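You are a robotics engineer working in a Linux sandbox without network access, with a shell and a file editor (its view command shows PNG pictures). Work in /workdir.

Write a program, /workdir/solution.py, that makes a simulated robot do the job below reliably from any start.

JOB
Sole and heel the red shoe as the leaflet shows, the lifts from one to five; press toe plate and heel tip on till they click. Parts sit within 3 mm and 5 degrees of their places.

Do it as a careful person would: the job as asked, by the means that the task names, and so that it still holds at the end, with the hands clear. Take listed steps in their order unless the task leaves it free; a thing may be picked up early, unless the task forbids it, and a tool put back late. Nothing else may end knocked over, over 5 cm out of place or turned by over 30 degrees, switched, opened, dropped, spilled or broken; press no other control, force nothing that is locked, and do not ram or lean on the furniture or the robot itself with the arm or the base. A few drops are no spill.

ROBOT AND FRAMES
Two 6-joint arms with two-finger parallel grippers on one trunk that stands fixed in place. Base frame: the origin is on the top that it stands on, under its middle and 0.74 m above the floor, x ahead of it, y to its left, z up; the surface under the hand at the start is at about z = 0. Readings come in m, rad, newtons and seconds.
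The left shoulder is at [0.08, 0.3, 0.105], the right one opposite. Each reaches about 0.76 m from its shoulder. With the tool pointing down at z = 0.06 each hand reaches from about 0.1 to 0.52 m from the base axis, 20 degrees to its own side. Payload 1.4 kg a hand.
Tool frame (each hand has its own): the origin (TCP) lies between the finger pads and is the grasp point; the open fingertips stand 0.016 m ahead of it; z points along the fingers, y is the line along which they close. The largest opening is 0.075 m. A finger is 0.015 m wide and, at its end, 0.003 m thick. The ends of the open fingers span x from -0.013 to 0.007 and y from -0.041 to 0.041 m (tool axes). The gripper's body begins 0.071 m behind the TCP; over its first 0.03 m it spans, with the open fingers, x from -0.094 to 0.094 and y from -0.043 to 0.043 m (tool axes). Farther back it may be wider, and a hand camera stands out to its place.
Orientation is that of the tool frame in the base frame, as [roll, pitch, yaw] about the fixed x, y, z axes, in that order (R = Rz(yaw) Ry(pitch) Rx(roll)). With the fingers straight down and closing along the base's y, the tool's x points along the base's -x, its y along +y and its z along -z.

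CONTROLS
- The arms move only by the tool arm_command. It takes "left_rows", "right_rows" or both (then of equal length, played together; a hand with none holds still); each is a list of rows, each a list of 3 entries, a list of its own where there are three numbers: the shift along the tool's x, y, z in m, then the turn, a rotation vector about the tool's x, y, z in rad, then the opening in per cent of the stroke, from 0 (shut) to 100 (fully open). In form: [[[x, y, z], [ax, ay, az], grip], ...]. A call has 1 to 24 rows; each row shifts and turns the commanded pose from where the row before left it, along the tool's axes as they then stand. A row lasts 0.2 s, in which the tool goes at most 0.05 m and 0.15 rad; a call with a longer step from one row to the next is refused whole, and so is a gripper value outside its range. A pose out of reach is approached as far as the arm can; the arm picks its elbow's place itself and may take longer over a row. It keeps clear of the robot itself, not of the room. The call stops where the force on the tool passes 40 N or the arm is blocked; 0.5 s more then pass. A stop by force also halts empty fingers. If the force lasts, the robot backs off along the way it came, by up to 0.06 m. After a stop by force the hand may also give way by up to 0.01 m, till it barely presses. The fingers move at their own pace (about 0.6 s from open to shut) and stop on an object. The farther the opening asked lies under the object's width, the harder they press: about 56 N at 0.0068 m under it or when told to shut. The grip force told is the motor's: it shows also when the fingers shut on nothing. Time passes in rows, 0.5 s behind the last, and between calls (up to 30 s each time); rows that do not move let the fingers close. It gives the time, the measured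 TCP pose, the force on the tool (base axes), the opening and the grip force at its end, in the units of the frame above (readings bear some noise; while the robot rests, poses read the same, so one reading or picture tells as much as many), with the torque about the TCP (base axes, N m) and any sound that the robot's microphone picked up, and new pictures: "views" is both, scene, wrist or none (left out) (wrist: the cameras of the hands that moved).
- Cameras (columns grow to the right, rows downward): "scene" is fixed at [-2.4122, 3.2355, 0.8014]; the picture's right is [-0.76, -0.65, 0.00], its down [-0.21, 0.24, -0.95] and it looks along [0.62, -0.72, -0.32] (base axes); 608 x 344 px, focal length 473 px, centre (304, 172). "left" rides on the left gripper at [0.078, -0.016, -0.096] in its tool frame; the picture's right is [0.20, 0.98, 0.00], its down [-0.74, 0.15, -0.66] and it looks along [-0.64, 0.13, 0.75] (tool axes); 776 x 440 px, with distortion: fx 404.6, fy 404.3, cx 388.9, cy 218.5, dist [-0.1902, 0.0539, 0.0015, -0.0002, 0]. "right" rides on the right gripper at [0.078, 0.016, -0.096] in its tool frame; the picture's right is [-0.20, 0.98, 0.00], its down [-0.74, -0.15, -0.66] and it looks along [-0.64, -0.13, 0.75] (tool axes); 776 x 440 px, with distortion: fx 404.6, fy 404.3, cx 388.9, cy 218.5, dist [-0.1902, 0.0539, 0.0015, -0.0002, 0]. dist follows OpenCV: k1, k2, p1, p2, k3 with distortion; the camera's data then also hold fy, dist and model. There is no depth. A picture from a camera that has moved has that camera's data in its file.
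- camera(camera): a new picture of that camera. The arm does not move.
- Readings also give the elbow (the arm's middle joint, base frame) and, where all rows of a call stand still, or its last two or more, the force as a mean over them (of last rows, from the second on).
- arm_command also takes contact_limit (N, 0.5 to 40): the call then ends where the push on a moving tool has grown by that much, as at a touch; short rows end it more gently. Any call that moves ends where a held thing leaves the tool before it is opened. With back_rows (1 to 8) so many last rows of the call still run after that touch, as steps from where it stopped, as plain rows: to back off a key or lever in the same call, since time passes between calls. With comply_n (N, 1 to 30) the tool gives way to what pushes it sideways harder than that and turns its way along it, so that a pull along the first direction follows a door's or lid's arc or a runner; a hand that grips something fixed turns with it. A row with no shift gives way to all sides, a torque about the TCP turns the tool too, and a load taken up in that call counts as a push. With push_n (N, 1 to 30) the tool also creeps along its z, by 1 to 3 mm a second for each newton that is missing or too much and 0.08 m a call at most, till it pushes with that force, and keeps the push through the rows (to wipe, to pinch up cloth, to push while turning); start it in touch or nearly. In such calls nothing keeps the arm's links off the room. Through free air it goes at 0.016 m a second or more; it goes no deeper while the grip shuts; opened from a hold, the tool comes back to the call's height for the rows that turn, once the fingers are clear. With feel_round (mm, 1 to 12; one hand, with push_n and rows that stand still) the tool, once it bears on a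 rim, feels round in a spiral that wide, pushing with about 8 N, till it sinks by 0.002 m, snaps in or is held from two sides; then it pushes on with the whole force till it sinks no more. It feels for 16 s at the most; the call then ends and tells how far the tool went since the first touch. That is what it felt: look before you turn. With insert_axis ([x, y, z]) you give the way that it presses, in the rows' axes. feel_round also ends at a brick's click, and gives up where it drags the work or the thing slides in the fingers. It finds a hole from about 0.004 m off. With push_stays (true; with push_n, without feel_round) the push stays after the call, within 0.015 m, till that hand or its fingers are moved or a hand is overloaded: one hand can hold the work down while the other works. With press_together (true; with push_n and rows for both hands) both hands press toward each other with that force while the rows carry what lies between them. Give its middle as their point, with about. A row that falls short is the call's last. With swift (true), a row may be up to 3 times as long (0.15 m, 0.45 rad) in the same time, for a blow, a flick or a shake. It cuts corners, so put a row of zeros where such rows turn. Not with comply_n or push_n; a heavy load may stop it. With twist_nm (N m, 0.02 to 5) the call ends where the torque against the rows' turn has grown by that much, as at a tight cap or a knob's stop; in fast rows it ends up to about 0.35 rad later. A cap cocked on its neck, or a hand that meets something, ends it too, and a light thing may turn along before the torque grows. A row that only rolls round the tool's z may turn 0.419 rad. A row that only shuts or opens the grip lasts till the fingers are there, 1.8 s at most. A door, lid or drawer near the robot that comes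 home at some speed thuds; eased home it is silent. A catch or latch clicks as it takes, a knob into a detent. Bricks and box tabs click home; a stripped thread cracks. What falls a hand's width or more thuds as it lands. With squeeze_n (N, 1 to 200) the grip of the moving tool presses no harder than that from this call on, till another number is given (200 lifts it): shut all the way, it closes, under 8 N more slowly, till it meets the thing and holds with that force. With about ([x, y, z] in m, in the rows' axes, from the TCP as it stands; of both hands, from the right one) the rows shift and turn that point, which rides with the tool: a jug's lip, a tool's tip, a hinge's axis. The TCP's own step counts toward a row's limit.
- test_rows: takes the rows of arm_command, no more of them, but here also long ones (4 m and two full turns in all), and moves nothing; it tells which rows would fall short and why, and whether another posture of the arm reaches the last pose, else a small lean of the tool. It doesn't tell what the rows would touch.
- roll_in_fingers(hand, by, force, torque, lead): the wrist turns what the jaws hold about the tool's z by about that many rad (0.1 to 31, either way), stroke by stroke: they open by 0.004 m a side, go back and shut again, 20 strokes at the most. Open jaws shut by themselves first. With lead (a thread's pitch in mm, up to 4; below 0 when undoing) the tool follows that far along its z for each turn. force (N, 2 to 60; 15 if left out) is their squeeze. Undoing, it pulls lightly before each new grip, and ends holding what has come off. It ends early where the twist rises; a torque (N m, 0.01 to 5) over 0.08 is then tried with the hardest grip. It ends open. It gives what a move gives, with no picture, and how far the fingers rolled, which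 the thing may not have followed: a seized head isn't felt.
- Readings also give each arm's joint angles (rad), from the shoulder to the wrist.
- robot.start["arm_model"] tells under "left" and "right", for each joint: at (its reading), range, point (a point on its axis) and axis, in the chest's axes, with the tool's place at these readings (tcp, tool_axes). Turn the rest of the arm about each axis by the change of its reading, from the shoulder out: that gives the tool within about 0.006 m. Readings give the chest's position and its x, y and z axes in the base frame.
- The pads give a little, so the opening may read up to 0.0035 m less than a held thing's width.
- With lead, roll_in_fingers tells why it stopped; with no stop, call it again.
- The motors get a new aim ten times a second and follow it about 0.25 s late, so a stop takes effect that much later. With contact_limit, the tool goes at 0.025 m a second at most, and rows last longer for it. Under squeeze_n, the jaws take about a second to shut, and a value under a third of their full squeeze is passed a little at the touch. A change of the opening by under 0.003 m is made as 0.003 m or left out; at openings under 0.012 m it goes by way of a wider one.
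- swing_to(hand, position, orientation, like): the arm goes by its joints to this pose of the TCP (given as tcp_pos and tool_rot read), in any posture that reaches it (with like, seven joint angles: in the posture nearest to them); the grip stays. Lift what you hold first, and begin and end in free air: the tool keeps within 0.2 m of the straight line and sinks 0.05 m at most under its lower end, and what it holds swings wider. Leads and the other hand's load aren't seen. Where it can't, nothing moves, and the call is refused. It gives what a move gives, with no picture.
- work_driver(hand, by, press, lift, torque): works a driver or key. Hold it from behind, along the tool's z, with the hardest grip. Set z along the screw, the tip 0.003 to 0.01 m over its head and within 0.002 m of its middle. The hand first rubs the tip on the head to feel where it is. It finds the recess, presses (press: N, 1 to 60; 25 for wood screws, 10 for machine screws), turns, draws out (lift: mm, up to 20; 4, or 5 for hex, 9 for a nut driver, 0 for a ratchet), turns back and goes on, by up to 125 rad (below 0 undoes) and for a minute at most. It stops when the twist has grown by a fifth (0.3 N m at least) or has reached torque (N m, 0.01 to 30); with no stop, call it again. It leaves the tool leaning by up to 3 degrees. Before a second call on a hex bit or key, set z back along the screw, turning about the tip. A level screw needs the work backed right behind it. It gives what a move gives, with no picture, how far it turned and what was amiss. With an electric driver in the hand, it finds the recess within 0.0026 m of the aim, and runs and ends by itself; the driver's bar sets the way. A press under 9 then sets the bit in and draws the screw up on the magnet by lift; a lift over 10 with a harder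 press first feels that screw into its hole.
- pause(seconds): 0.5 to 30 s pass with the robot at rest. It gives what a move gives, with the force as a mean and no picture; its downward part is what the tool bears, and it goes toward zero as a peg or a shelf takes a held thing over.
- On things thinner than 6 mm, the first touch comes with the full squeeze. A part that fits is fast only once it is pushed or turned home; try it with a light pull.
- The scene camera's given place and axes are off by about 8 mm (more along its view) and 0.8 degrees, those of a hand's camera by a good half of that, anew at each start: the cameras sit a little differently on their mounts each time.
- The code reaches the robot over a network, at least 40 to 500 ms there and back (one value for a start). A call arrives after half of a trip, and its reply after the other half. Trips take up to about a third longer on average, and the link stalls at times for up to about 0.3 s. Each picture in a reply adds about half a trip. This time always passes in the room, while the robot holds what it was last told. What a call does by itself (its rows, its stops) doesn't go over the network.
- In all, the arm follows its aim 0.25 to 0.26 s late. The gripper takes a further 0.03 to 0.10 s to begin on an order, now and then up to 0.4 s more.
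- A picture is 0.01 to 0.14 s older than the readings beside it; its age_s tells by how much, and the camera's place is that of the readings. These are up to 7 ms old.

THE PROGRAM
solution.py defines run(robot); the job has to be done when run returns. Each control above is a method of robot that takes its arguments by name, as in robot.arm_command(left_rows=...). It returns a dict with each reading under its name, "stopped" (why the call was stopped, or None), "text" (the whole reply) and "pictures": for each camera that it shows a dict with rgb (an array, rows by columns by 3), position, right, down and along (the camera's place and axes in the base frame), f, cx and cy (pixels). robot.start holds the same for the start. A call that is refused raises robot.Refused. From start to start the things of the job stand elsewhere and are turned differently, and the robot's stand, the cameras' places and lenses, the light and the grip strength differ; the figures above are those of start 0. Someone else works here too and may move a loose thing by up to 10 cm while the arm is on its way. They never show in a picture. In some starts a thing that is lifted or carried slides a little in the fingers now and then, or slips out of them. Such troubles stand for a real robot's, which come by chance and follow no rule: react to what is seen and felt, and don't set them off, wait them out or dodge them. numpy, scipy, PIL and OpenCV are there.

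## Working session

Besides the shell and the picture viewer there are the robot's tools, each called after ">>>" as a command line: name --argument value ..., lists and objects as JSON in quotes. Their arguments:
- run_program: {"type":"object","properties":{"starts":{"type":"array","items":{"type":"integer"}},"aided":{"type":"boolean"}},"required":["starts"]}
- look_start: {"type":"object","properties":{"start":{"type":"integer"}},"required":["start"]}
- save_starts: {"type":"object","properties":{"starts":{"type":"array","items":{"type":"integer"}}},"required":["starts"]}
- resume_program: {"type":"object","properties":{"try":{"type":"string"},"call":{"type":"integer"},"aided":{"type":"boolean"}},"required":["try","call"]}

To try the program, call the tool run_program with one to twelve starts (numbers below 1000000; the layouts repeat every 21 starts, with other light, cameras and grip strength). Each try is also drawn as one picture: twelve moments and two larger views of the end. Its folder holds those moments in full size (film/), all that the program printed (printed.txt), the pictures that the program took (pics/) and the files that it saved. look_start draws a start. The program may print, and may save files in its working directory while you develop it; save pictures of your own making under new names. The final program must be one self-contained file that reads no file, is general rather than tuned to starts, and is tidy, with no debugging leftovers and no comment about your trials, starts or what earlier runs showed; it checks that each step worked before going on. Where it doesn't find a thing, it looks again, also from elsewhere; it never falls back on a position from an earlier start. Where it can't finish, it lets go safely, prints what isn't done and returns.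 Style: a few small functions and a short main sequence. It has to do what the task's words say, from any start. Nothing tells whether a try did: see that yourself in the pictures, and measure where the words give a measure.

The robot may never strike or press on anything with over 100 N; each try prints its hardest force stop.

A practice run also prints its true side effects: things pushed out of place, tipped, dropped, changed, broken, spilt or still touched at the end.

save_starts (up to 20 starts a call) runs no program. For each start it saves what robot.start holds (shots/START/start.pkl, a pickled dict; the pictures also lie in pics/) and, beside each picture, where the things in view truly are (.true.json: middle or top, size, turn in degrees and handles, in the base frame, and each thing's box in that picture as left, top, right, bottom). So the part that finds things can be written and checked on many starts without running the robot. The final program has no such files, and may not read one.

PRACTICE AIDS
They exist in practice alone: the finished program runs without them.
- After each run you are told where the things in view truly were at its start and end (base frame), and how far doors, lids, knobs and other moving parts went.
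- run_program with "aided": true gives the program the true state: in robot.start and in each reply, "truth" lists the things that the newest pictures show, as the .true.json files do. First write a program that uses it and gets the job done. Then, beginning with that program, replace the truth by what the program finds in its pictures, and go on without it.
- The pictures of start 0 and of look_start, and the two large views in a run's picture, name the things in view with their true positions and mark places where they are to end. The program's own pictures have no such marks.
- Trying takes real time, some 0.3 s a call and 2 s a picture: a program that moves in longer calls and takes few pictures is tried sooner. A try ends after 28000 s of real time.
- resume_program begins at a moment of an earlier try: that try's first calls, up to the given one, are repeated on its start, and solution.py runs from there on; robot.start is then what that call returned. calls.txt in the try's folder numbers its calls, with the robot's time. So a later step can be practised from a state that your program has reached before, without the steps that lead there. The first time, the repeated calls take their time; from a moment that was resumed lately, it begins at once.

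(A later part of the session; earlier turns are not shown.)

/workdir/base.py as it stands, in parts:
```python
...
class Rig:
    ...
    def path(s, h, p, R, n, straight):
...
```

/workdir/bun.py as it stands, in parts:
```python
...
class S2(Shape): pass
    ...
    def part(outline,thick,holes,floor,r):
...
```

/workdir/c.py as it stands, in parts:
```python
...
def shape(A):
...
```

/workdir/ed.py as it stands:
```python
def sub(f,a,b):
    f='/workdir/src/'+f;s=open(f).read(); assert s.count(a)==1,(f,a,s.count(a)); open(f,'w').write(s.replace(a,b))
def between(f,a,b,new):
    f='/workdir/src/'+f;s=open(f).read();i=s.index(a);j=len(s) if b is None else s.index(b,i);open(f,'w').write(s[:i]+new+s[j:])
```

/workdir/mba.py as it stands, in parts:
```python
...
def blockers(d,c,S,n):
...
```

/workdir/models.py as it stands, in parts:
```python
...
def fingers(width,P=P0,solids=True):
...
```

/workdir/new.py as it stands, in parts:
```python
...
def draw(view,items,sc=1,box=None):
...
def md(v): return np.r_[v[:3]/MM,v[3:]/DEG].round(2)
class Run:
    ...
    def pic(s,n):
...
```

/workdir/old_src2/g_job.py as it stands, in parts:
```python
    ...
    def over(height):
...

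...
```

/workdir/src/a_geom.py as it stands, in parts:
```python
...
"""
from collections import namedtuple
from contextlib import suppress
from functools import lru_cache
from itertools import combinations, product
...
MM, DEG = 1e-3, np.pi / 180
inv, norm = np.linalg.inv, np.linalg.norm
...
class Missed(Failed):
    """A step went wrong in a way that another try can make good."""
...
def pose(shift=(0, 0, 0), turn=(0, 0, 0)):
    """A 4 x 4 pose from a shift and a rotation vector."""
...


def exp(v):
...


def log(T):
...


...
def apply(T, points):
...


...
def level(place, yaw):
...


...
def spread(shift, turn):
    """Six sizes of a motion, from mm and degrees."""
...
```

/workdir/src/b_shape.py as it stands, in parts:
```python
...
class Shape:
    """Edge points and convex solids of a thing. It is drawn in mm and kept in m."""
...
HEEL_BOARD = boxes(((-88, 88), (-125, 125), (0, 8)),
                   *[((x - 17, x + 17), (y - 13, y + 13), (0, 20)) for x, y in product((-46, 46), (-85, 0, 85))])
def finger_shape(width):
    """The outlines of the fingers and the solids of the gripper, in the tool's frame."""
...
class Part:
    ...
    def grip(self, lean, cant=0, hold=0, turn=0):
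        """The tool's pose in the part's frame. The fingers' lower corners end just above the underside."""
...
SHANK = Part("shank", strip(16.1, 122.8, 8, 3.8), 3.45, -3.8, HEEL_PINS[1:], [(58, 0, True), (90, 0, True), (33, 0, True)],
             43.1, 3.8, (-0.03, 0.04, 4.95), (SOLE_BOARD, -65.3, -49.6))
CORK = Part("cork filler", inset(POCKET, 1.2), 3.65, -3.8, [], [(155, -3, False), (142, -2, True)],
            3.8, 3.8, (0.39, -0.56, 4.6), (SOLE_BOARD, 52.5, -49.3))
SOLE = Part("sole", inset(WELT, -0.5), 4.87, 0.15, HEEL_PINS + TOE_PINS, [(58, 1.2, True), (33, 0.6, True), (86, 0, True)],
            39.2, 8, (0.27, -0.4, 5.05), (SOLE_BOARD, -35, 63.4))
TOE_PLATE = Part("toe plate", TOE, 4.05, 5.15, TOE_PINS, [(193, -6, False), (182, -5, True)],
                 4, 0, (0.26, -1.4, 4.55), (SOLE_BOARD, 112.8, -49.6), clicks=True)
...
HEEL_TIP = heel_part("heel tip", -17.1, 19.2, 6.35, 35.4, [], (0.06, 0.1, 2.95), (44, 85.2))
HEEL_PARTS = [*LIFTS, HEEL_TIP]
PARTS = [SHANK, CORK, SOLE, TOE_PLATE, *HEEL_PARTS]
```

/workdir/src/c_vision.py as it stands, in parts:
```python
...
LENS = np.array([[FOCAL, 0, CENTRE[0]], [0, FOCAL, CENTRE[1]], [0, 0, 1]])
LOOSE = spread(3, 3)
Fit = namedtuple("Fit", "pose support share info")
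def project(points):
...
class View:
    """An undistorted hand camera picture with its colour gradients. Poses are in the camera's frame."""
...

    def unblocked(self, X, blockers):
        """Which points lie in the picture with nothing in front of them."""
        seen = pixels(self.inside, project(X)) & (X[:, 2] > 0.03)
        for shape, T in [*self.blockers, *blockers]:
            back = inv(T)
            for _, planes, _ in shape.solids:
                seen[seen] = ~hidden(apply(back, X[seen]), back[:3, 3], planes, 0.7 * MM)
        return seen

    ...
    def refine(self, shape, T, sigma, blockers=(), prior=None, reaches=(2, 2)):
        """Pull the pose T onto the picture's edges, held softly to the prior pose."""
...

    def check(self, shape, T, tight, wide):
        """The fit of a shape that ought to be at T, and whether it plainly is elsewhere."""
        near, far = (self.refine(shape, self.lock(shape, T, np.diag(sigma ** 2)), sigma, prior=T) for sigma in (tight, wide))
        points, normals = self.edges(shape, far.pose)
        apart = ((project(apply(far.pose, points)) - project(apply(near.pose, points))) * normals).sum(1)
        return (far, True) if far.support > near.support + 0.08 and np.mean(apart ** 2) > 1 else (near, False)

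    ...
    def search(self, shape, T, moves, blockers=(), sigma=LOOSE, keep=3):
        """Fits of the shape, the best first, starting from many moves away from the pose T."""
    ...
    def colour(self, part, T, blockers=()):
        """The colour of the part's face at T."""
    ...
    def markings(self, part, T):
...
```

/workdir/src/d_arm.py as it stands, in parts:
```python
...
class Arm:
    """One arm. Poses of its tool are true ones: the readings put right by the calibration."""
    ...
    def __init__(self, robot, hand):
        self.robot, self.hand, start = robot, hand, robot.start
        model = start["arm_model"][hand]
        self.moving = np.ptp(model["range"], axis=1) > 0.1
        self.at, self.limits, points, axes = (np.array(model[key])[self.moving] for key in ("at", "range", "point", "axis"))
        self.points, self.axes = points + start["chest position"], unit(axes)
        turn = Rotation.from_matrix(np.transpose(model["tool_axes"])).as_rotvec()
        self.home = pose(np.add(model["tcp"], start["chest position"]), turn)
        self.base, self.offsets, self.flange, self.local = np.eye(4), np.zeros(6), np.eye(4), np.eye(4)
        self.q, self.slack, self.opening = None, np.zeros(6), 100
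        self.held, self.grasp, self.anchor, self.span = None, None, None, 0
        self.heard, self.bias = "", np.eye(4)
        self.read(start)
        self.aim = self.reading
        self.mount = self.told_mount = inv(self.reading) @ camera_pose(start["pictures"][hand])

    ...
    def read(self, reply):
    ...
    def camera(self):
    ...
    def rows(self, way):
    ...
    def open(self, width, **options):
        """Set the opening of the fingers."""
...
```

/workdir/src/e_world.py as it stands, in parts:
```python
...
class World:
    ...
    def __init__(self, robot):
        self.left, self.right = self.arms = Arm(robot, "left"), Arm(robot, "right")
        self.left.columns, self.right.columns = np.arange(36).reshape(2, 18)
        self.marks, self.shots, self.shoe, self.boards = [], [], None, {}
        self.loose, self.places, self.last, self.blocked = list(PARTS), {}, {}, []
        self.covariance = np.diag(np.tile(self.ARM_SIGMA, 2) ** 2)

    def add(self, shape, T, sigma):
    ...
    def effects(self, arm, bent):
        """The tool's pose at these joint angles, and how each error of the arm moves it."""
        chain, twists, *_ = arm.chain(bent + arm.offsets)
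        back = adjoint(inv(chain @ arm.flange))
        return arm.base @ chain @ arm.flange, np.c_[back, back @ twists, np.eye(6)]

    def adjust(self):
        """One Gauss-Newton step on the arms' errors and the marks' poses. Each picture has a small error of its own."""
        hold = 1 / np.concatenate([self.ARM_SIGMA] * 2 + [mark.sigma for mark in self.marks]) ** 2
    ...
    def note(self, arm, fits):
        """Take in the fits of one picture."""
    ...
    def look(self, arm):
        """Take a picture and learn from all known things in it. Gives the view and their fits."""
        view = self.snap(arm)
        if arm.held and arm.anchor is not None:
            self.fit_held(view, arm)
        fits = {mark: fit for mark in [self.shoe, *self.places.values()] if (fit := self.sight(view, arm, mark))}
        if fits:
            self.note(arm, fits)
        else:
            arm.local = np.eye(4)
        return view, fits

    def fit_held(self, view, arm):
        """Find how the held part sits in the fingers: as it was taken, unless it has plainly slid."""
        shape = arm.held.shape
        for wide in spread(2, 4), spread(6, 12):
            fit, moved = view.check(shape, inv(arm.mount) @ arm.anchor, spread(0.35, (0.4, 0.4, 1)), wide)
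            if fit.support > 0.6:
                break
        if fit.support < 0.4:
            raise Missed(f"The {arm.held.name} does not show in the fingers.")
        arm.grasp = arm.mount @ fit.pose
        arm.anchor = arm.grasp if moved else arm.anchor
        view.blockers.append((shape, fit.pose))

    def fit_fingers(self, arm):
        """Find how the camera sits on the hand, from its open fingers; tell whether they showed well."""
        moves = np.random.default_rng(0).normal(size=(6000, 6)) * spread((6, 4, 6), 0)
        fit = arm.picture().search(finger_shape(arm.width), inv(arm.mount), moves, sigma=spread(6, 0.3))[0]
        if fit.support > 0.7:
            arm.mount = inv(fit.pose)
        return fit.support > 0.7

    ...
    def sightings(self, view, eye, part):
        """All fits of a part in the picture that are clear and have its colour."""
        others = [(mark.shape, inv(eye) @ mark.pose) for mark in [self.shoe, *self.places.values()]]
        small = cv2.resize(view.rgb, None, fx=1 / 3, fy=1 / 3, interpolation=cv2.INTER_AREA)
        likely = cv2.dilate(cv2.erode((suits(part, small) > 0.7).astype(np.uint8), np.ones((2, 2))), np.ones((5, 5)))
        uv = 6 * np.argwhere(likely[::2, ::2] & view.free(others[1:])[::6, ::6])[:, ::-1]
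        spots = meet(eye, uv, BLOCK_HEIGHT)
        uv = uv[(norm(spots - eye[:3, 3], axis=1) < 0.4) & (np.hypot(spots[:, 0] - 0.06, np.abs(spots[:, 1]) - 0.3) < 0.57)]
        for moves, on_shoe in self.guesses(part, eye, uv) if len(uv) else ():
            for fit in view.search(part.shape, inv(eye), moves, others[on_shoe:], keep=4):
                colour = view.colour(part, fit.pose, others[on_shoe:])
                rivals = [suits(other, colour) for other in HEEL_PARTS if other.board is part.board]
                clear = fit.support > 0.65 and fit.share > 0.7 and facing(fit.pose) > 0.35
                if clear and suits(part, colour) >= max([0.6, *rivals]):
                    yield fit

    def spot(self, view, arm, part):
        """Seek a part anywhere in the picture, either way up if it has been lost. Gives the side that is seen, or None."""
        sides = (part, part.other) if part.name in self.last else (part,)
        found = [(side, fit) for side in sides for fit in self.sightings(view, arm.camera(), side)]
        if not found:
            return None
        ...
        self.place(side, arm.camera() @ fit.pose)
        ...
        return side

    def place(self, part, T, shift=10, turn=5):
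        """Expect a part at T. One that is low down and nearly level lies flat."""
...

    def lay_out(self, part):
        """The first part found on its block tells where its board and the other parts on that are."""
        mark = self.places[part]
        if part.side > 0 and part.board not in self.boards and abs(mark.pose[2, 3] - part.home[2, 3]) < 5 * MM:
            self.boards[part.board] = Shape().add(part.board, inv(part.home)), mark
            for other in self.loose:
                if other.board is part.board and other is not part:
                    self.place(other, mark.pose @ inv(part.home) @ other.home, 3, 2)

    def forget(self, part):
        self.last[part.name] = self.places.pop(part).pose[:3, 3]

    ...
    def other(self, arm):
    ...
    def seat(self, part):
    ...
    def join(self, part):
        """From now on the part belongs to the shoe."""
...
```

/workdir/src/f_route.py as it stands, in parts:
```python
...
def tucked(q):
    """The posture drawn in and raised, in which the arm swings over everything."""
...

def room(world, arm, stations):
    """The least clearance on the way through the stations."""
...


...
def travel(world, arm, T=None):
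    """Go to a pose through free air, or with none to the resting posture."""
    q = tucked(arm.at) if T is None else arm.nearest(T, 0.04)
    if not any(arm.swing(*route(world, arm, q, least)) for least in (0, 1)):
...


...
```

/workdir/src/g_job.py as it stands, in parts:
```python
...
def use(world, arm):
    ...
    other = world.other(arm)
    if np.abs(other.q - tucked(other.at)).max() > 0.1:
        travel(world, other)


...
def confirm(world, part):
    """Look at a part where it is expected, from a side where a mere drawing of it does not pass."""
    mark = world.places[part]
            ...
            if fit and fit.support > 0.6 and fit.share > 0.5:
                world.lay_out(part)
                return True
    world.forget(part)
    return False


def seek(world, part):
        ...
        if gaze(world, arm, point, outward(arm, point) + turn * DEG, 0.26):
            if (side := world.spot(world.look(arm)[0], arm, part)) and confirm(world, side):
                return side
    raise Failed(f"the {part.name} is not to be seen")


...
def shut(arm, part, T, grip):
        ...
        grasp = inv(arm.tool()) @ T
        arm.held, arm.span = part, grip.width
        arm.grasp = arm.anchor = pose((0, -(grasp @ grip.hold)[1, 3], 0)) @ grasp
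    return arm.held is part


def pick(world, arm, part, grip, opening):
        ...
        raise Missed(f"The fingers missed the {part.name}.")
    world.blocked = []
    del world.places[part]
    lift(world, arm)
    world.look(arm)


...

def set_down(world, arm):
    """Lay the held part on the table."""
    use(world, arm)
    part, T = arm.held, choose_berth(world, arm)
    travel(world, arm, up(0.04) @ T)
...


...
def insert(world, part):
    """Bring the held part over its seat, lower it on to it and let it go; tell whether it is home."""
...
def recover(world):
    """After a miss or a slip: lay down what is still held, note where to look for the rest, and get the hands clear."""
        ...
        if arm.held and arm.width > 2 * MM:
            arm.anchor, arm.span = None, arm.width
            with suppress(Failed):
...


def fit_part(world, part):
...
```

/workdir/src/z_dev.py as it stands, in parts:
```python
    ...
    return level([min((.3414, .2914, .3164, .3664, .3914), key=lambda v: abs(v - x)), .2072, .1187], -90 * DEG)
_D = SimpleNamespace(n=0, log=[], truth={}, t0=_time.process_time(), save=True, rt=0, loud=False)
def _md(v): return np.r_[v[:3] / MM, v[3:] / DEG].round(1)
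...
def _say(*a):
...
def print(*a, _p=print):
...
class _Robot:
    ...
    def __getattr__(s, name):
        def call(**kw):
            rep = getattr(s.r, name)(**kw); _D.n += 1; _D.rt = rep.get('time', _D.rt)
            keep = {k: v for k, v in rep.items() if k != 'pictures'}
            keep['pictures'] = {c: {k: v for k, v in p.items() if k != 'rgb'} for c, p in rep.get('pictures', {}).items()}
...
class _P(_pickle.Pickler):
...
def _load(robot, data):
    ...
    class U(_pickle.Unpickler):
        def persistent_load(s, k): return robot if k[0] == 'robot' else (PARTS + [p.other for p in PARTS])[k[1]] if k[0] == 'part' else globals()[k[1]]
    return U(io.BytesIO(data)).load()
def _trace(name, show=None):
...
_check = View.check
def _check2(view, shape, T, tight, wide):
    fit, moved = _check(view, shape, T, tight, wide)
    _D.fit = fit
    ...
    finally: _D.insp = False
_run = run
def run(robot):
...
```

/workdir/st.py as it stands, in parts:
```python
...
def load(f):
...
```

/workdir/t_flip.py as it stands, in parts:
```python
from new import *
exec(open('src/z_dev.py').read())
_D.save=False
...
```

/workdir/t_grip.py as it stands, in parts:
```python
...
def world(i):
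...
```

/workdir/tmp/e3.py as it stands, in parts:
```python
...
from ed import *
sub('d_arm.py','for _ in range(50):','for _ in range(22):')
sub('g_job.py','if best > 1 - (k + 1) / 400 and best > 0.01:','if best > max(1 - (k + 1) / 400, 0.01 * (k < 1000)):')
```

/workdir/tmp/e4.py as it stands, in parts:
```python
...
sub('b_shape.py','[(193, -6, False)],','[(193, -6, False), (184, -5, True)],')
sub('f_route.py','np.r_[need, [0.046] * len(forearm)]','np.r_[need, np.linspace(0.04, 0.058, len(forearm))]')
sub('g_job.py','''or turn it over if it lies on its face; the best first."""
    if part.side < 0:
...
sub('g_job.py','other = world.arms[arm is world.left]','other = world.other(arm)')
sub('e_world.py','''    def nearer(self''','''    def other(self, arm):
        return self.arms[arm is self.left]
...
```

View /workdir/tmp/s.png

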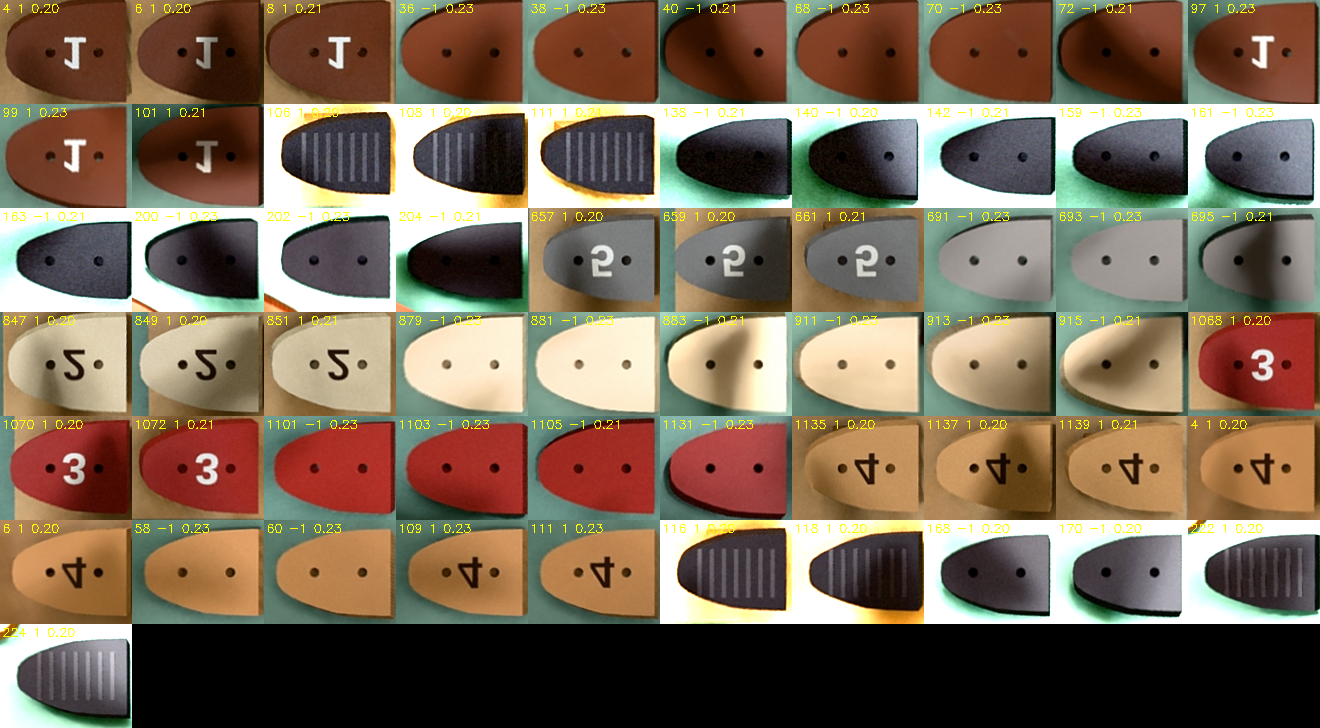

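```bash
cd /workdir && python - <<'E'
import sys; sys.path.insert(0,'/workdir')
from ed import *
between('c_vision.py','    def markings',None,'''    def markings(self, part, T):
        """How much the face at T speaks for this side of a heel part: the top has a figure or ribs between the holes."""
        if part.board is not HEEL_BOARD:
            return 0
        x, y = np.meshgrid(np.linspace(4.5, 19.5, 31), np.linspace(-7, 7, 29))
        X = apply(T, np.stack([x * MM - part.seat[0, 3], y * MM, np.full_like(x, part.thick)], -1))
        profile = np.log(cv2.remap(self.rgb, project(X).astype(np.float32), None, cv2.INTER_LINEAR).mean(2) + 5).mean(0)
        contrast = np.std(profile - np.polyval(np.polyfit(x[0], profile, 3), x[0]))
        return part.side * 0.2 * np.tanh(np.log(contrast / 0.022 + 1e-3))
''')
E
cat > t_side2.py <<'E'
from new import *
import collections
res=collections.defaultdict(list)
for name in ('027_start30','028_start25'):
    r=Run(name)
    for n,k,side,true,T,w,mount in pickle.load(open(r.dir+'/sides.pkl','rb')):
        p=PARTS[k];v=View(r.pic(n));v.blockers=[(finger_shape(w),inv(mount))]
        if p in HEEL_PARTS:
            res[(p.name,true)].append(round(np.exp(np.arctanh(v.markings(p,T)/.2))*.022,3))
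        else:
            s=p if side>0 else p.other
            f0=v.refine(s.shape,T,LOOSE)
            # rival: other side, best of a search
            moves=np.random.default_rng(0).normal(size=(20000,6))*spread((8,8,5),(15,15,8)) if p in (SHANK,SOLE) else np.random.default_rng(0).normal(size=(8000,6))*spread((3,3,1),(1,1,10))
            yaws=(0,np.pi) if p in (SHANK,SOLE) else np.arange(4)*np.pi/2 if p is CORK else (0,)
            c=pose((s.shape.points.mean(0)));c2=pose(s.other.shape.points.mean(0))
            f1=max((f for y in yaws for f in v.search(s.other.shape,T@c@level((0,0,0),y)@(inv(s.lying)@s.other.lying if y==0 else np.eye(4))@inv(c2),moves)),key=lambda f:f.support)
            res[(p.name,true)].append((round(f0.support,2),round(f1.support,2)))
for k,v in sorted(res.items()): print(k,' '.join(str(np.array(x)) for x in v))
E
OMP_NUM_THREADS=1 python t_side2.py
```

```text
('cork filler', -1) [0.95 0.74] [0.77 0.53]
('cork filler', 1) [0.62 0.46] [0.75 0.65] [0.72 0.52] [0.94 0.75] [0.91 0.89] [0.95 0.83] [0.65 0.52] [0.82 0.69] [0.94 0.69] [0.95 0.76]
('heel tip', -1) 0.04 0.02 0.01 0.013 0.007 0.009 0.01 0.007 0.012 0.007 0.005
('heel tip', 1) 0.198 0.188 0.198 0.192 0.174 0.157 0.117
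('lift 1', -1) 0.005 0.002 0.013 0.005 0.003 0.004
('lift 1', 1) 0.265 0.317 0.265 0.234 0.252 0.302
('lift 2', -1) 0.001 0.001 0.017 0.001 0.001 0.003
('lift 2', 1) 0.21 0.214 0.206
('lift 3', -1) 0.002 0.006 0.003 0.003
('lift 3', 1) 0.148 0.184 0.151
('lift 4', -1) 0.002 0.001
('lift 4', 1) 0.32 0.332 0.325 0.328 0.308 0.337 0.327
('lift 5', -1) 0.001 0.001 0.017
('lift 5', 1) 0.129 0.134 0.129
('shank', -1) [0.85 0.66] [0.77 0.53]
('shank', 1) [0.75 0.7 ] [0.92 0.76] [0.78 0.75] [0.84 0.59] [0.83 0.6 ] [0.8  0.67] [0.86 0.79] [0.64 0.63] [0.74 0.67] [0.78 0.64] [0.93 0.64] [0.8  0.68] [0.77 0.51]
('sole', -1) [0.89 0.3 ] [0.93 0.37] [0.87 0.29] [0.95 0.34] [0.97 0.47]
('sole', 1) [0.83 0.32] [0.92 0.34] [0.83 0.34] [0.84 0.36] [0.93 0.32] [0.84 0.3 ] [0.95 0.38] [0.88 0.34] [0.91 0.39] [0.9  0.32] [0.96 0.44] [0.92 0.37] [0.82 0.36] [0.84 0.45] [0.82 0.36] [0.84 0.4 ] [0.89 0.41] [0.93 0.38]
('toe plate', -1) [0.86 0.8 ] [0.81 0.69] [0.79 0.71] [0.95 0.83] [0.8  0.73] [0.83 0.73] [0.85 0.76] [0.9  0.82]
('toe plate', 1) [0.85 0.71] [0.79 0.72] [0.89 0.76] [0.93 0.81] [0.89 0.76] [0.93 0.84] [0.81 0.75] [0.8  0.72] [0.92 0.8 ] [0.86 0.73] [0.83 0.72] [0.83 0.8 ] [0.91 0.77]
```

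```bash
cd /workdir && cat > t_moved.py <<'E'
import pickle,glob,numpy as np
for f in sorted(glob.glob('/workdir/runs/0[012]*_*/log.pkl')):
  last={};out=[]
  try: L=pickle.load(open(f,'rb'))
  except Exception as e: continue
  for i,(n,k,r) in enumerate(L):
    for x in r.get('truth') or []:
        key=(x['name'],tuple(x['size']));c=np.array(x['centre'])
        if key in last and x['name'] in ('parts board','leaflet') and np.linalg.norm(c-last[key][1])>.004: out.append((x['name'],last[key][0],i,last[key][1].tolist(),c.tolist()))
        elif key in last and .019<=last[key][2]<=.021 and last[key][3] and np.linalg.norm((c-last[key][1])[:2])>.008 and x['foot_top_z'][0]<.022 and x['name']!='heel lift' and max(r.get('left_grip_width',0),0)>0: out.append((x['name'],last[key][0],i,last[key][1].tolist(),c.tolist()))
        last[key]=(i,c,x['foot_top_z'][0],True)
  if out: print(f[14:26],out[:3])
E
python t_moved.py | cut -c1-330; grep -l "not where it was" runs/*/printed.txt
```

```text
runs/011_start0/printed.txt
runs/019_start13/printed.txt
runs/019_start2/printed.txt
runs/020_start1/printed.txt
runs/020_start2/printed.txt
runs/020_start6/printed.txt
runs/022_start31/printed.txt
runs/027_start30/printed.txtTraceback (most recent call last):
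  File "/workdir/t_moved.py", line 6, in <module>
    for i,(n,k,r) in enumerate(L):
          ^^^^^^^
ValueError: not enough values to unpack (expected 3, got 2)
```

```bash
cd /workdir && sed -i 's/for i,(n,k,r) in enumerate(L):/for i,r in enumerate(x[-1] for x in L):/' t_moved.py && python t_moved.py | cut -c1-330; for f in 019_start13 019_start2 020_start1 020_start2 020_start6 022_start31; do echo $f; grep -B4 -m1 "not where it was" runs/$f/log.txt | grep -v "head pan" | cut -c1-170; done
```

```text
005_start3/l [('leaflet', 28, 28, [0.599, 0.28, 0.133], [0.609, 0.815, 0.133]), ('leaflet', 28, 29, [0.609, 0.815, 0.133], [0.599, 0.28, 0.133])]
005_start8/l [('leaflet', 23, 23, [0.61, 0.225, 0.133], [0.609, 0.815, 0.133]), ('leaflet', 23, 24, [0.609, 0.815, 0.133], [0.61, 0.225, 0.133])]
011_start0/l [('leaflet', 94, 94, [0.577, 0.304, 0.133], [0.609, 0.815, 0.133]), ('leaflet', 94, 95, [0.609, 0.815, 0.133], [0.577, 0.304, 0.133]), ('leaflet', 95, 95, [0.577, 0.304, 0.133], [0.609, 0.815, 0.133])]
012_start2/l [('leaflet', 30, 30, [0.612, 0.226, 0.133], [0.609, 0.815, 0.133]), ('leaflet', 30, 31, [0.609, 0.815, 0.133], [0.612, 0.226, 0.133]), ('leaflet', 31, 31, [0.612, 0.226, 0.133], [0.609, 0.815, 0.133])]
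016_start2/l [('leaflet', 31, 31, [0.612, 0.226, 0.133], [0.609, 0.815, 0.133]), ('leaflet', 31, 32, [0.609, 0.815, 0.133], [0.612, 0.226, 0.133]), ('leaflet', 32, 32, [0.612, 0.226, 0.133], [0.609, 0.815, 0.133])]
018_start14/ [('leaflet', 109, 109, [0.614, 0.186, 0.133], [0.609, 0.815, 0.133]), ('leaflet', 109, 110, [0.609, 0.815, 0.133], [0.614, 0.186, 0.133]), ('leaflet', 110, 110, [0.614, 0.186, 0.133], [0.609, 0.815, 0.133])]
019_start14/ [('leaflet', 99, 99, [0.614, 0.186, 0.133], [0.609, 0.815, 0.133]), ('leaflet', 99, 100, [0.609, 0.815, 0.133], [0.614, 0.186, 0.133]), ('leaflet', 100, 100, [0.614, 0.186, 0.133], [0.609, 0.815, 0.133])]
019_start2/l [('leaflet', 31, 31, [0.612, 0.226, 0.133], [0.609, 0.815, 0.133]), ('leaflet', 31, 32, [0.609, 0.815, 0.133], [0.612, 0.226, 0.133]), ('leaflet', 32, 32, [0.612, 0.226, 0.133], [0.609, 0.815, 0.133])]
020_start1/l [('leaflet', 136, 136, [0.61, 0.215, 0.133], [0.609, 0.815, 0.133]), ('leaflet', 136, 137, [0.609, 0.815, 0.133], [0.61, 0.215, 0.133]), ('leaflet', 137, 137, [0.61, 0.215, 0.133], [0.609, 0.815, 0.133])]
020_start13/ [('leaflet', 179, 180, [0.622, 0.236, 0.133], [0.609, 0.815, 0.133]), ('leaflet', 181, 182, [0.609, 0.815, 0.133], [0.622, 0.236, 0.133]), ('leaflet', 185, 188, [0.622, 0.236, 0.133], [0.609, 0.815, 0.133])]
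020_start2/l [('leaflet', 48, 48, [0.612, 0.226, 0.133], [0.609, 0.815, 0.133]), ('leaflet', 48, 49, [0.609, 0.815, 0.133], [0.612, 0.226, 0.133]), ('leaflet', 49, 49, [0.612, 0.226, 0.133], [0.609, 0.815, 0.133])]
020_start7/l [('leaflet', 44, 44, [0.562, 0.273, 0.133], [0.559, 0.815, 0.133]), ('leaflet', 44, 45, [0.559, 0.815, 0.133], [0.562, 0.273, 0.133]), ('leaflet', 45, 45, [0.562, 0.273, 0.133], [0.559, 0.815, 0.133])]
020_start8/l [('leaflet', 38, 38, [0.61, 0.225, 0.133], [0.609, 0.815, 0.133]), ('leaflet', 38, 39, [0.609, 0.815, 0.133], [0.61, 0.225, 0.133]), ('leaflet', 39, 39, [0.61, 0.225, 0.133], [0.609, 0.815, 0.133])]
022_start1/l [('leaflet', 160, 160, [0.61, 0.215, 0.133], [0.609, 0.815, 0.133]), ('leaflet', 160, 161, [0.609, 0.815, 0.133], [0.61, 0.215, 0.133]), ('leaflet', 161, 161, [0.61, 0.215, 0.133], [0.609, 0.815, 0.133])]
022_start25/ [('leaflet', 130, 130, [0.621, 0.104, 0.133], [0.609, 0.815, 0.133]), ('leaflet', 130, 131, [0.609, 0.815, 0.133], [0.621, 0.104, 0.133]), ('leaflet', 131, 131, [0.621, 0.104, 0.133], [0.609, 0.815, 0.133])]
022_start30/ [('leaflet', 366, 367, [0.62, 0.254, 0.133], [0.609, 0.815, 0.133]), ('leaflet', 368, 369, [0.609, 0.815, 0.133], [0.62, 0.254, 0.133])]
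022_start7/l [('leaflet', 44, 44, [0.562, 0.273, 0.133], [0.559, 0.815, 0.133]), ('leaflet', 44, 45, [0.559, 0.815, 0.133], [0.562, 0.273, 0.133]), ('leaflet', 45, 45, [0.562, 0.273, 0.133], [0.559, 0.815, 0.133])]
027_start30/ [('parts board', 583, 584, [0.373, 0.411, 0.027], [0.377, 0.411, 0.027]), ('leaflet', 824, 825, [0.62, 0.254, 0.133], [0.609, 0.815, 0.133]), ('leaflet', 826, 829, [0.609, 0.815, 0.133], [0.62, 0.254, 0.133])]
019_start13
[126 181s] choose_grip cork filler
[132 181s]   grip right tilt 42 [-13.    1.1   0.    0.    0.  180. ] (np.float64(0.06475382349536683), False) at [335.   57.2 152.6  -0.6   0.6 -90.6]
[132 181s] pick right cork filler  
[136 195s]   look r shoe:0.65/1.2 loc [-0.3  0.1 -0.2] F [-4.9 -4.  -3. ] 
>>>> The cork filler is not where it was.
019_start2
[115 169s]   look r corkf:0.53/1.3 loc [0.1 0.1 0.1] F [-4.4 -1.8 -1. ] 
[117 172s]   look r corkf:0.52/1.3 loc [0.1 0.2 0.1] F [-0.2 -0.4  1.6] 
[120 175s]   look r corkf:0.51/1.3 loc [-0.  -0.1  0.2] F [3.6 1.6 1.1] 
[122 176s]   look r  loc [0. 0. 0.] F [-4.7 -3.6 -0.4] 
>>>> The cork filler is not where it was.
020_start1
[354 502s]   grip left tilt 21 [ 0. -0.  0.  0.  0. 90.] (np.float64(0.03577740740740741), True) at [211.6 112.4   0.5   0.1  -0.1 -74.3]
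[354 502s] pick left toe plate  
[357 508s]   look l shoe:0.81/0.3 lift2:0.91/0.4 toepl:0.86/1.2 loc [ 0.5 -0.3  0.1] F [-0.6 -0.7  2.2] 
[359 511s]   look l  loc [0. 0. 0.] F [ 1.  -2.8  1.6] 
>>>> The toe plate is not where it was.
020_start2
[134 188s] choose_grip cork filler
[152 188s]   grip left tilt 5 [ 0.1 -0.   0.   0.   0.  90. ] (np.float64(0.062161747177262236), False) at [193.8 388.6  12.9  -3.6  -7.2 -66.5]
[152 188s] pick left cork filler  
[155 196s]   look l toepl:0.84/1.1 loc [-0.1 -0.1 -0. ] F [-1.  -1.5  0.1] 
>>>> The cork filler is not where it was.
020_start6
[852 1298s] choose_grip heel tip
[853 1298s]   grip left tilt 15 [ 0.1 -0.   0.   0.   0.  90. ] (np.float64(0.0668245), True) at [219.5 109.3   1.8  -0.3  -4.6 -44.8]
[853 1298s] pick left heel tip  
[856 1305s]   look l  loc [0. 0. 0.] F [-0.3 -1.6  2. ] 
>>>> The heel tip is not where it was.
022_start31
[592 623s] choose_grip lift 3
[593 623s]   grip right tilt 15 [ 0.1 -0.   0.   0.   0.  90. ] (np.float64(0.07020749999999999), False) at [ 200.3    0.5    1.2    0.    -0.6 -140.1]
[593 623s] pick right lift 3  
[597 634s]   look r lift4:0.90/0.9 lift5:0.91/1.3 heelt:0.95/1.0 loc [-0.  0. -0.] F [-1.8 -3.5 -0.2] 
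>>>> The lift 3 is not where it was.
```

```bash
cd /workdir && cat > tmp/e5.py <<'E'
import sys; sys.path.insert(0,'/workdir')
from ed import *
sub('c_vision.py','contrast / 0.022 + 1e-3','contrast / 0.06 + 1e-3')
sub('a_geom.py','from collections import namedtuple','from collections import Counter, namedtuple')
between('e_world.py','    def spot(self, view','    def place(','''    def spot(self, arm, part, votes):
        """Seek a part anywhere in a new picture, either way up if it has been lost. Gives the side with the most votes."""
        view, found = self.look(arm)[0], {}
        for side in (part, part.other) if part.name in self.last else (part,):
            scored = [(fit.support + view.markings(side, fit.pose), fit) for fit in self.sightings(view, arm.camera(), side)]
            if scored:
                score, found[side] = max(scored, key=lambda both: both[0])
                votes[side] += score - 0.6
        side = max(found, key=votes.get, default=None)
        if side:
            self.places.pop(side.other, None)
            self.place(side, arm.camera() @ found[side].pose)
            self.note(arm, {self.places[side]: found[side]})
        return side

''')
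sub('e_world.py','''        others = [(mark.shape, inv(eye) @ mark.pose) for mark in [self.shoe, *self.places.values()]]
''','''        marks = [self.shoe] + [mark for other, mark in self.places.items() if other.name != part.name]
        others = [(mark.shape, inv(eye) @ mark.pose) for mark in marks]
''')
between('e_world.py','    def lay_out','    def forget','''    def lay_out(self, part):
        """A part found on its block tells where its board and the other parts on that are."""
        mark = self.places[part]
        if part in self.stock and abs(mark.pose[2, 3] - part.home[2, 3]) < 5 * MM:
            self.boards[part.board] = Shape().add(part.board, inv(part.home)), mark
            for other in self.stock:
                if other.board is part.board and other is not part:
                    self.place(other, mark.pose @ inv(part.home) @ other.home, 3, 2)

''')
sub('e_world.py','''        self.loose, self.places, self.last, self.blocked = list(PARTS), {}, {}, []''','''        self.loose, self.stock, self.places, self.last, self.blocked = list(PARTS), list(PARTS), {}, {}, []''')
sub('g_job.py','''    world.blocked = []
    del world.places[part]
''','''    world.blocked, world.stock = [], [other for other in world.stock if other is not part]
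    del world.places[part]
''')
sub('g_job.py','''from a side where a mere drawing of it does not pass."""''','''from a side where a mere drawing does not pass. Gives the arm that saw it."""''')
sub('g_job.py','''                world.lay_out(part)
                return True
    world.forget(part)
    return False
''','''                return arm
    world.forget(part)
    return None
''')
sub('g_job.py','''            if (side := world.spot(world.look(arm)[0], arm, part)) and confirm(world, side):
                return side
''','''            votes = Counter()
            if (side := world.spot(arm, part, votes)) and (arm := confirm(world, side)):
                side = part.name in world.last and world.spot(arm, part, votes) or side
                world.lay_out(side)
                return side
''')
sub('g_job.py','''        set_down(world, arm)
        return False
    if not part.clicks:''','''        set_down(world, arm)
        world.forget(part)
        return False
    if not part.clicks:''')
# rest posture
sub('f_route.py','q = tucked(arm.at) if T is None','q = resting(arm) if T is None')
sub('f_route.py','''def room(''','''def resting(arm):
    """The posture in which an arm waits; the left one turns aside, as the right one comes far over."""
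    return tucked(arm.at) - (0.5 * (arm.hand == "left"), 0, 0, 0, 0, 0)


def room(''')
sub('g_job.py','other.q - tucked(other.at)','other.q - resting(other)')
sub('z_dev.py',"    return U(io.BytesIO(data)).load()","    w = U(io.BytesIO(data)).load()\n    if not hasattr(w, 'stock'): w.stock = [p for p in w.loose if p in w.places]\n    return w")
E
python tmp/e5.py; grep -v "head pan" runs/022_start31/log.txt | grep -n "heel tip" | head -20
```

```text
858:[1033 1132s] fit_part heel tip
859:[1033 1132s] advance heel tip
860:[1033 1132s] confirm heel tip
865:[1036 1138s] choose_grip heel tip
867:[1037 1138s] pick right heel tip  
907:[1110 1188s] advance heel tip
908:[1110 1188s] confirm heel tip
913:[1113 1197s] choose_grip heel tip
915:[1114 1197s] pick right heel tip  
953:[1147 1238s] advance heel tip
954:[1147 1238s] confirm heel tip
959:[1150 1248s] choose_grip heel tip
961:[1151 1248s] pick left heel tip  
978:[1166 1262s] insert heel tip
986:[1172 1270s] thread heel tip
1118:[1252 1346s] advance heel tip
1119:[1252 1346s] confirm heel tip
1123:[1254 1352s] choose_grip heel tip
1125:[1255 1352s] pick left heel tip  
1139:[1268 1368s] insert heel tip
```

```bash
cd /workdir && cat > tmp/e6.py <<'E'
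import sys; sys.path.insert(0,'/workdir')
from ed import *
sub('c_vision.py','''    def unblocked(self''','''    def for_part(self, part):
        """The view in which to fit a part; for a black one, only the edges of black things are left in it."""
        if not part.black:
            return self
        view, smooth = copy(self), cv2.GaussianBlur(self.rgb.max(2), (0, 0), 1)
        dark = cv2.dilate(np.interp(smooth, (DARK, 1.5 * DARK), (1, 0)).astype(np.float32), np.ones((5, 5)))[..., None]
        view.gx, view.gy, view.maps = self.gx * dark, self.gy * dark, {}
        return view

    def unblocked(self''')
sub('c_vision.py','LOOSE = spread(3, 3)','LOOSE, DARK = spread(3, 3), 40')
sub('a_geom.py','from functools','from copy import copy\nfrom functools')
E
python tmp/e6.py; grep -v "head pan" runs/022_start31/log.txt | sed -n 972,1012p | cut -c1-170; cat > t_dark.py <<'E'
from new import *
exec(open('src/z_dev.py').read())
_D.save=False;_D.loud=False
import sys
r=Run('022_start31')
class R: pass
w=_load(R(),open('runs/022_start31/state_1166_insert.pkl','rb').read());arm=w.left
ims=[]
for n in (1168,1170,1172,1174,1176,1178,1180,1182,1188,1190):
    v=View(r.pic(n));v.blockers=[(finger_shape(arm.width),inv(arm.mount))]
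    T=inv(arm.mount)@arm.anchor;out=[]
    for vv in v,v.for_part(HEEL_TIP):
        f,m=vv.check(HEEL_TIP.shape,T,spread(0.35, (0.4, 0.4, 1)),spread(2,4));out.append((round(f.support,2),m,md(log(inv(T)@f.pose)).round(1)))
    print(n,out,v.colour(HEEL_TIP,T))
    c=project(T[:3,3]).astype(int)
    ims.append(draw(vv,[(HEEL_TIP.shape,f.pose)],1,(c[0]-130,c[1]-100,c[0]+130,c[1]+100)))
cv2.imwrite('tmp/s.png',np.vstack([np.hstack(ims[:5]),np.hstack(ims[5:])]))
E
OMP_NUM_THREADS=1 python t_dark.py
```

```text
[1162 1259s]    !! None ['hardest press of base, trunk or arm so far: 41 N']
[1163 1259s]   look l heelt:0.97/1.0 loc [0.1 0.2 0.1] F [-1.3  2.8  3.1] 
[1164 1261s]    !! None ['hardest press of base, trunk or arm so far: 41 N']
[1165 1262s]    !! None ['hardest press of base, trunk or arm so far: 41 N']
[1166 1262s]   held 0.83/0.8 moved [ 0.2  0.1  0.   0.1 -0.  -0.3] w 0.0526
[1166 1262s]   look l  loc [0. 0. 0.] F [ 0.1 -0.5 -2.6] 
[1166 1262s] insert heel tip
[1167 1267s]    !! None ['hardest press of base, trunk or arm so far: 41 N']
[1168 1267s]   look l shoe:0.57/0.8 loc [ 0.8 -0.3  0.4] F [-1.3  0.5 -0.2]  seat [ 1.1 -2.8 22.3 -0.2 -0.1  0.1] T[ 1.6 -3.4 23.7] yaw 0 tilt 0
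[1169 1268s]    !! None ['hardest press of base, trunk or arm so far: 41 N']
[1170 1268s]   held 0.75/0.8 moved [-0.4  0.   0.  -0.  -0.1 -0.1] w 0.0536
[1170 1268s]   look l shoe:0.62/0.8 loc [ 0.1 -0.4  0. ] F [ 3.5 -1.9  2.3]  seat [-0.   1.3 10.8 -0.  -0.  -0.3] T[-0.4  0.6 11.7] yaw 0 tilt 0
[1171 1270s]    !! None ['hardest press of base, trunk or arm so far: 41 N']
[1172 1270s]   look l shoe:0.61/0.8 loc [ 0.1 -0.2  0.2] F [ 3.1 -0.5  1.4]  seat [-0.7  1.1 10.3  0.1  0.1 -0.3] T[-0.4  0.6 10.7] yaw 0 tilt 0
[1172 1270s] thread heel tip
[1173 1272s]    !! None ['hardest press of base, trunk or arm so far: 41 N']
[1174 1272s]   look l shoe:0.62/0.9 loc [-0.1 -0.3 -0.1] F [ 2.1 -2.1  2.1]  seat [-0.8  0.7  5.9  0.1 -0.1 -0.1] T[-0.4 -0.4  6.7] yaw 0 tilt 0
[1175 1273s]    !! None ['hardest press of base, trunk or arm so far: 41 N']
[1176 1273s]     check 0.78/0.8 True [-0.6 -4.8  1.3 10.1  1.4  0.6]
[1176 1273s]   held 0.78/0.8 moved [-0.4 -4.9  1.3 10.1  1.5  1. ] w 0.0534
[1176 1273s]   look l shoe:0.60/0.8 loc [0.2 0.  0.3] F [-2.7  1.  -1.2]  seat [-1.2 -4.5  6.7 10.1  1.5  0.7] T[-0.4 -0.4  6.7] yaw 0 tilt 0
[1177 1275s]    !! None ['hardest press of base, trunk or arm so far: 41 N']
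[1178 1275s]     check 0.66/0.8 True [ 0.4  1.  -0.3 -2.1 -1.1 -1.7]
[1178 1275s]   held 0.65/0.8 moved [ 0.4  1.  -0.3 -2.1 -1.1 -1.7] w 0.0534
[1178 1275s]   look l shoe:0.62/0.8 loc [ 0.9 -0.2  0.5] F [-3.9  1.  -2.5]  seat [ 0.7  1.2  5.3 -1.7 -0.7 -1.1] T[0.6 4.6 4.7] yaw 0 tilt 10
[1179 1277s]    !! None ['hardest press of base, trunk or arm so far: 41 N']
[1180 1277s]   look l shoe:0.61/0.8 loc [0.6 0.3 0.5] F [3.6 0.4 2.6]  seat [ 0.3  0.2  6.2 -0.6 -0.4 -0.1] T[-0.4  3.6  5.7] yaw 1 tilt 9
[1181 1279s]    !! None ['hardest press of base, trunk or arm so far: 41 N']
[1182 1279s]     check 0.59/0.8 False [-0.   0.  -0.  -0.1 -0.1  0.2]
[1182 1279s]     check 0.71/0.8 True [ 0.   1.2 -0.6 -2.8 -0.7 -0. ]
[1182 1279s]   held 0.67/0.8 moved [ 0.   1.2 -0.5 -2.8 -0.6 -0.1] w 0.0534
[1182 1279s]   look l shoe:0.61/0.8 loc [0.5 0.2 0.2] F [ 2.8 -1.3 13. ]  seat [ 0.4  0.5  2.9 -2.7 -1.1 -0.4] T[0.6 2.6 3.7] yaw 1 tilt 8
[1183 1282s]    !! None ['hardest press of base, trunk or arm so far: 41 N']
[1184 1284s]    !! None ['hardest press of base, trunk or arm so far: 41 N']
[1185 1286s]    !! None ['hardest press of base, trunk or arm so far: 41 N']
[1186 1288s]    !! None ['hardest press of base, trunk or arm so far: 41 N']
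[1187 1288s]    !! None ['hardest press of base, trunk or arm so far: 41 N']
[1188 1288s]     check 0.50/0.8 False [ 0.1  0.2  0.4  0.1  0.2 -0.4]
[1188 1288s]     check 0.58/0.8 True [ 0.3 -1.   1.3  1.1  0.8 -1.3]
[1188 1288s]   held 0.59/0.8 moved [ 0.3 -1.   1.3  1.1  0.8 -1.3] w 0.0536
[1188 1288s]   look l shoe:0.58/0.8 loc [ 0.1 -0.   0.1] F [4.3 0.  2.5]  seat [ 1.3 -0.9  9.3  0.8  0.8 -1.4] T[0.6 2.6 8.7] yaw 1 tilt 6
1168 [(np.float64(0.8), False, array([ 0.2,  0.1, -0. , -0. , -0. , -0.3])), (np.float64(0.79), False, array([ 0.2,  0.1, -0. ,  0. , -0. , -0.3]))] [7.57 5.99 8.25]
1170 [(np.float64(0.75), False, array([-0.1,  0.1, -0. , -0. , -0.1, -0.4])), (np.float64(0.75), False, array([-0.1,  0.1, -0. , -0. , -0.1, -0.5]))] [8.07 6.5  9.12]
1172 [(np.float64(0.77), False, array([-0.2,  0.1,  0. , -0. , -0.1, -0.4])), (np.float64(0.77), False, array([-0.2,  0.1,  0. ,  0. , -0.1, -0.4]))] [7.35 6.1  7.6 ]
1174 [(np.float64(0.72), False, array([-0.2,  0.1, -0. ,  0. , -0.1, -0.3])), (np.float64(0.8), True, array([-0.1, -0.5, -0.1,  2.6, -0.1, -0.8]))] [10.02  7.66 10.62]
1176 [(np.float64(0.71), False, array([-0.2,  0. ,  0. ,  0.1, -0.1, -0.3])), (np.float64(0.7), False, array([-0.2,  0.1,  0. ,  0. , -0.1, -0.2]))] [ 9.65  7.44 10.44]
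1178 [(np.float64(0.93), False, array([-0.2,  0.1,  0. , -0.1, -0.1, -0.4])), (np.float64(0.93), False, array([-0.2,  0.1,  0. , -0.1, -0.1, -0.4]))] [4.98 3.74 4.79]
1180 [(np.float64(0.92), False, array([-0.2,  0.1,  0. , -0. , -0.1, -0.4])), (np.float64(0.93), False, array([-0.2,  0.1,  0. , -0. , -0. , -0.4]))] [4.1  3.   4.55]
1182 [(np.float64(0.92), False, array([-0.2,  0.1,  0. , -0. , -0.1, -0.4])), (np.float64(0.92), False, array([-0.2,  0.1,  0. , -0. , -0.1, -0.4]))] [5.36 4.11 5.53]
1188 [(np.float64(0.92), False, array([-0. ,  0.3,  0.4,  0.1,  0.3, -1. ])), (np.float64(0.92), False, array([-0. ,  0.3,  0.4,  0.1,  0.3, -1. ]))] [6.57 5.23 7.07]
1190 [(np.float64(0.92), False, array([-0. ,  0.3,  0.4,  0.1,  0.3, -1. ])), (np.float64(0.92), False, array([-0. ,  0.3,  0.4,  0.1,  0.3, -1. ]))] [6.36 5.28 6.85]
```

View /workdir/tmp/s.png

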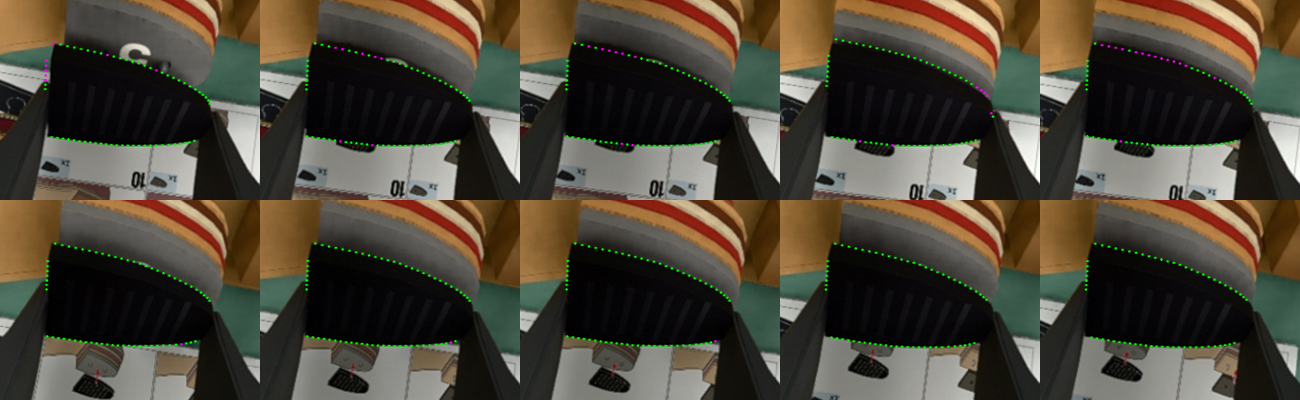

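```bash
cd /workdir && cat > tmp/e7.py <<'E'
import sys; sys.path.insert(0,'/workdir')
from ed import *
between('c_vision.py','    def for_part','    def unblocked','')
sub('c_vision.py','LOOSE, DARK = spread(3, 3), 40','LOOSE = spread(3, 3)')
sub('a_geom.py','from copy import copy\n','')
sub('c_vision.py','''    def check(self, shape, T, tight, wide):''','''    def check(self, shape, T, tight, wide, lead=0.08):''')
sub('c_vision.py','near.support + 0.08 and','near.support + lead and')
between('e_world.py','    def fit_held','    def fit_fingers','''    def fit_held(self, view, arm):
        """Find how the held part sits in the fingers: in one of the ways that it has sat, unless it has plainly slid."""
        shape, tight = arm.held.shape, spread(0.35, (0.4, 0.4, 1))
        T = max((inv(arm.mount) @ grasp for grasp in arm.grasps), key=lambda T: view.refine(shape, T, tight).support)
        for wide in spread(2, 4), spread(6, 12):
            fit, moved = view.check(shape, T, tight, wide, 0.14 if arm.held.black else 0.08)
            if fit.support > 0.6:
                break
        if fit.support < 0.4:
            raise Missed(f"The {arm.held.name} does not show in the fingers.")
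        arm.grasp = arm.mount @ fit.pose
        arm.grasps += [arm.grasp] * moved
        view.blockers.append((shape, fit.pose))

''')
sub('e_world.py','if arm.held and arm.anchor is not None:','if arm.held and arm.grasps:')
sub('d_arm.py','self.held, self.grasp, self.anchor, self.span = None, None, None, 0','self.held, self.grasp, self.grasps, self.span = None, None, [], 0')
sub('g_job.py','''        arm.held, arm.span = part, grip.width
        arm.grasp = arm.anchor = pose((0, -(grasp @ grip.hold)[1, 3], 0)) @ grasp
''','''        arm.held, arm.span, arm.grasp = part, grip.width, pose((0, -(grasp @ grip.hold)[1, 3], 0)) @ grasp
        arm.grasps = [arm.grasp]
''')
sub('g_job.py','arm.anchor, arm.span = None, arm.width','arm.grasps, arm.span = [], arm.width')
sub('z_dev.py','def _check2(view, shape, T, tight, wide):\n    fit, moved = _check(view, shape, T, tight, wide)','def _check2(view, shape, T, tight, wide, *a):\n    fit, moved = _check(view, shape, T, tight, wide, *a)')
# drop injection
sub('z_dev.py','''        def call(**kw):
''','''        def call(**kw):
            if name == 'arm_command' and _D.inject: _inject(kw)
''')
sub('z_dev.py','loud=False)','''loud=False, inject=0, rng=None, moving=False, drops=0)
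def _inject(kw):
    key = next(k for k in kw if k.endswith('_rows')); rows = kw[key]
    if _D.moving and rows[0][2] == 0 and _D.moving.held and _D.drops > 0 and _D.rng.random() < _D.inject:
        k = int(_D.rng.integers(1, len(rows) + 1)); z = [0, 0, 0]; _D.drops -= 1
        kw[key] = rows[:min(k, 20)] + [r[:2] + [100] for r in rows[min(k, 20):][:1]] + [[z, z, 100], [z, z, 0]]
        _say('INJECT', _D.moving.held.name, k, len(rows))''')
sub('z_dev.py','_run = run','''_swing = Arm.swing
def _swing2(arm, *a, **k):
    _D.moving = arm
    try: return _swing(arm, *a, **k)
    finally: _D.moving = False
Arm.swing = _swing2
_seek = seek
def seek(world, part):
    r = _seek(world, part); x = _D.truth.get(part, {})
    _say('  FOUND', part.name, r.side, _md(log(world.places[r].pose)), 'truth', x.get('centre'), x.get('tilt'))
    return r
_run = run''')
E
python tmp/e7.py && cat > ex10.py <<'E'

def _go(world):
    _D.loud=False;_D.world=world;_D.inject=.55;_D.rng=np.random.default_rng(_SEED)
    for part in list(world.loose):
        _D.drops=_DROPS
        try: fit_part(world,part)
        except Failed as e:
            x=_D.truth.get(part,{});print('FAILED',e,x.get('centre'),x.get('tilt'));recover(world)
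            if part not in (TOE_PLATE,CORK,HEEL_TIP): break
    print('left',[p.name for p in world.loose])
_SEED,_DROPS=1,2
E
./res.sh runs/022_start30/state_34_fit_part.pkl ex10.py
```

```text
1712 lines
```

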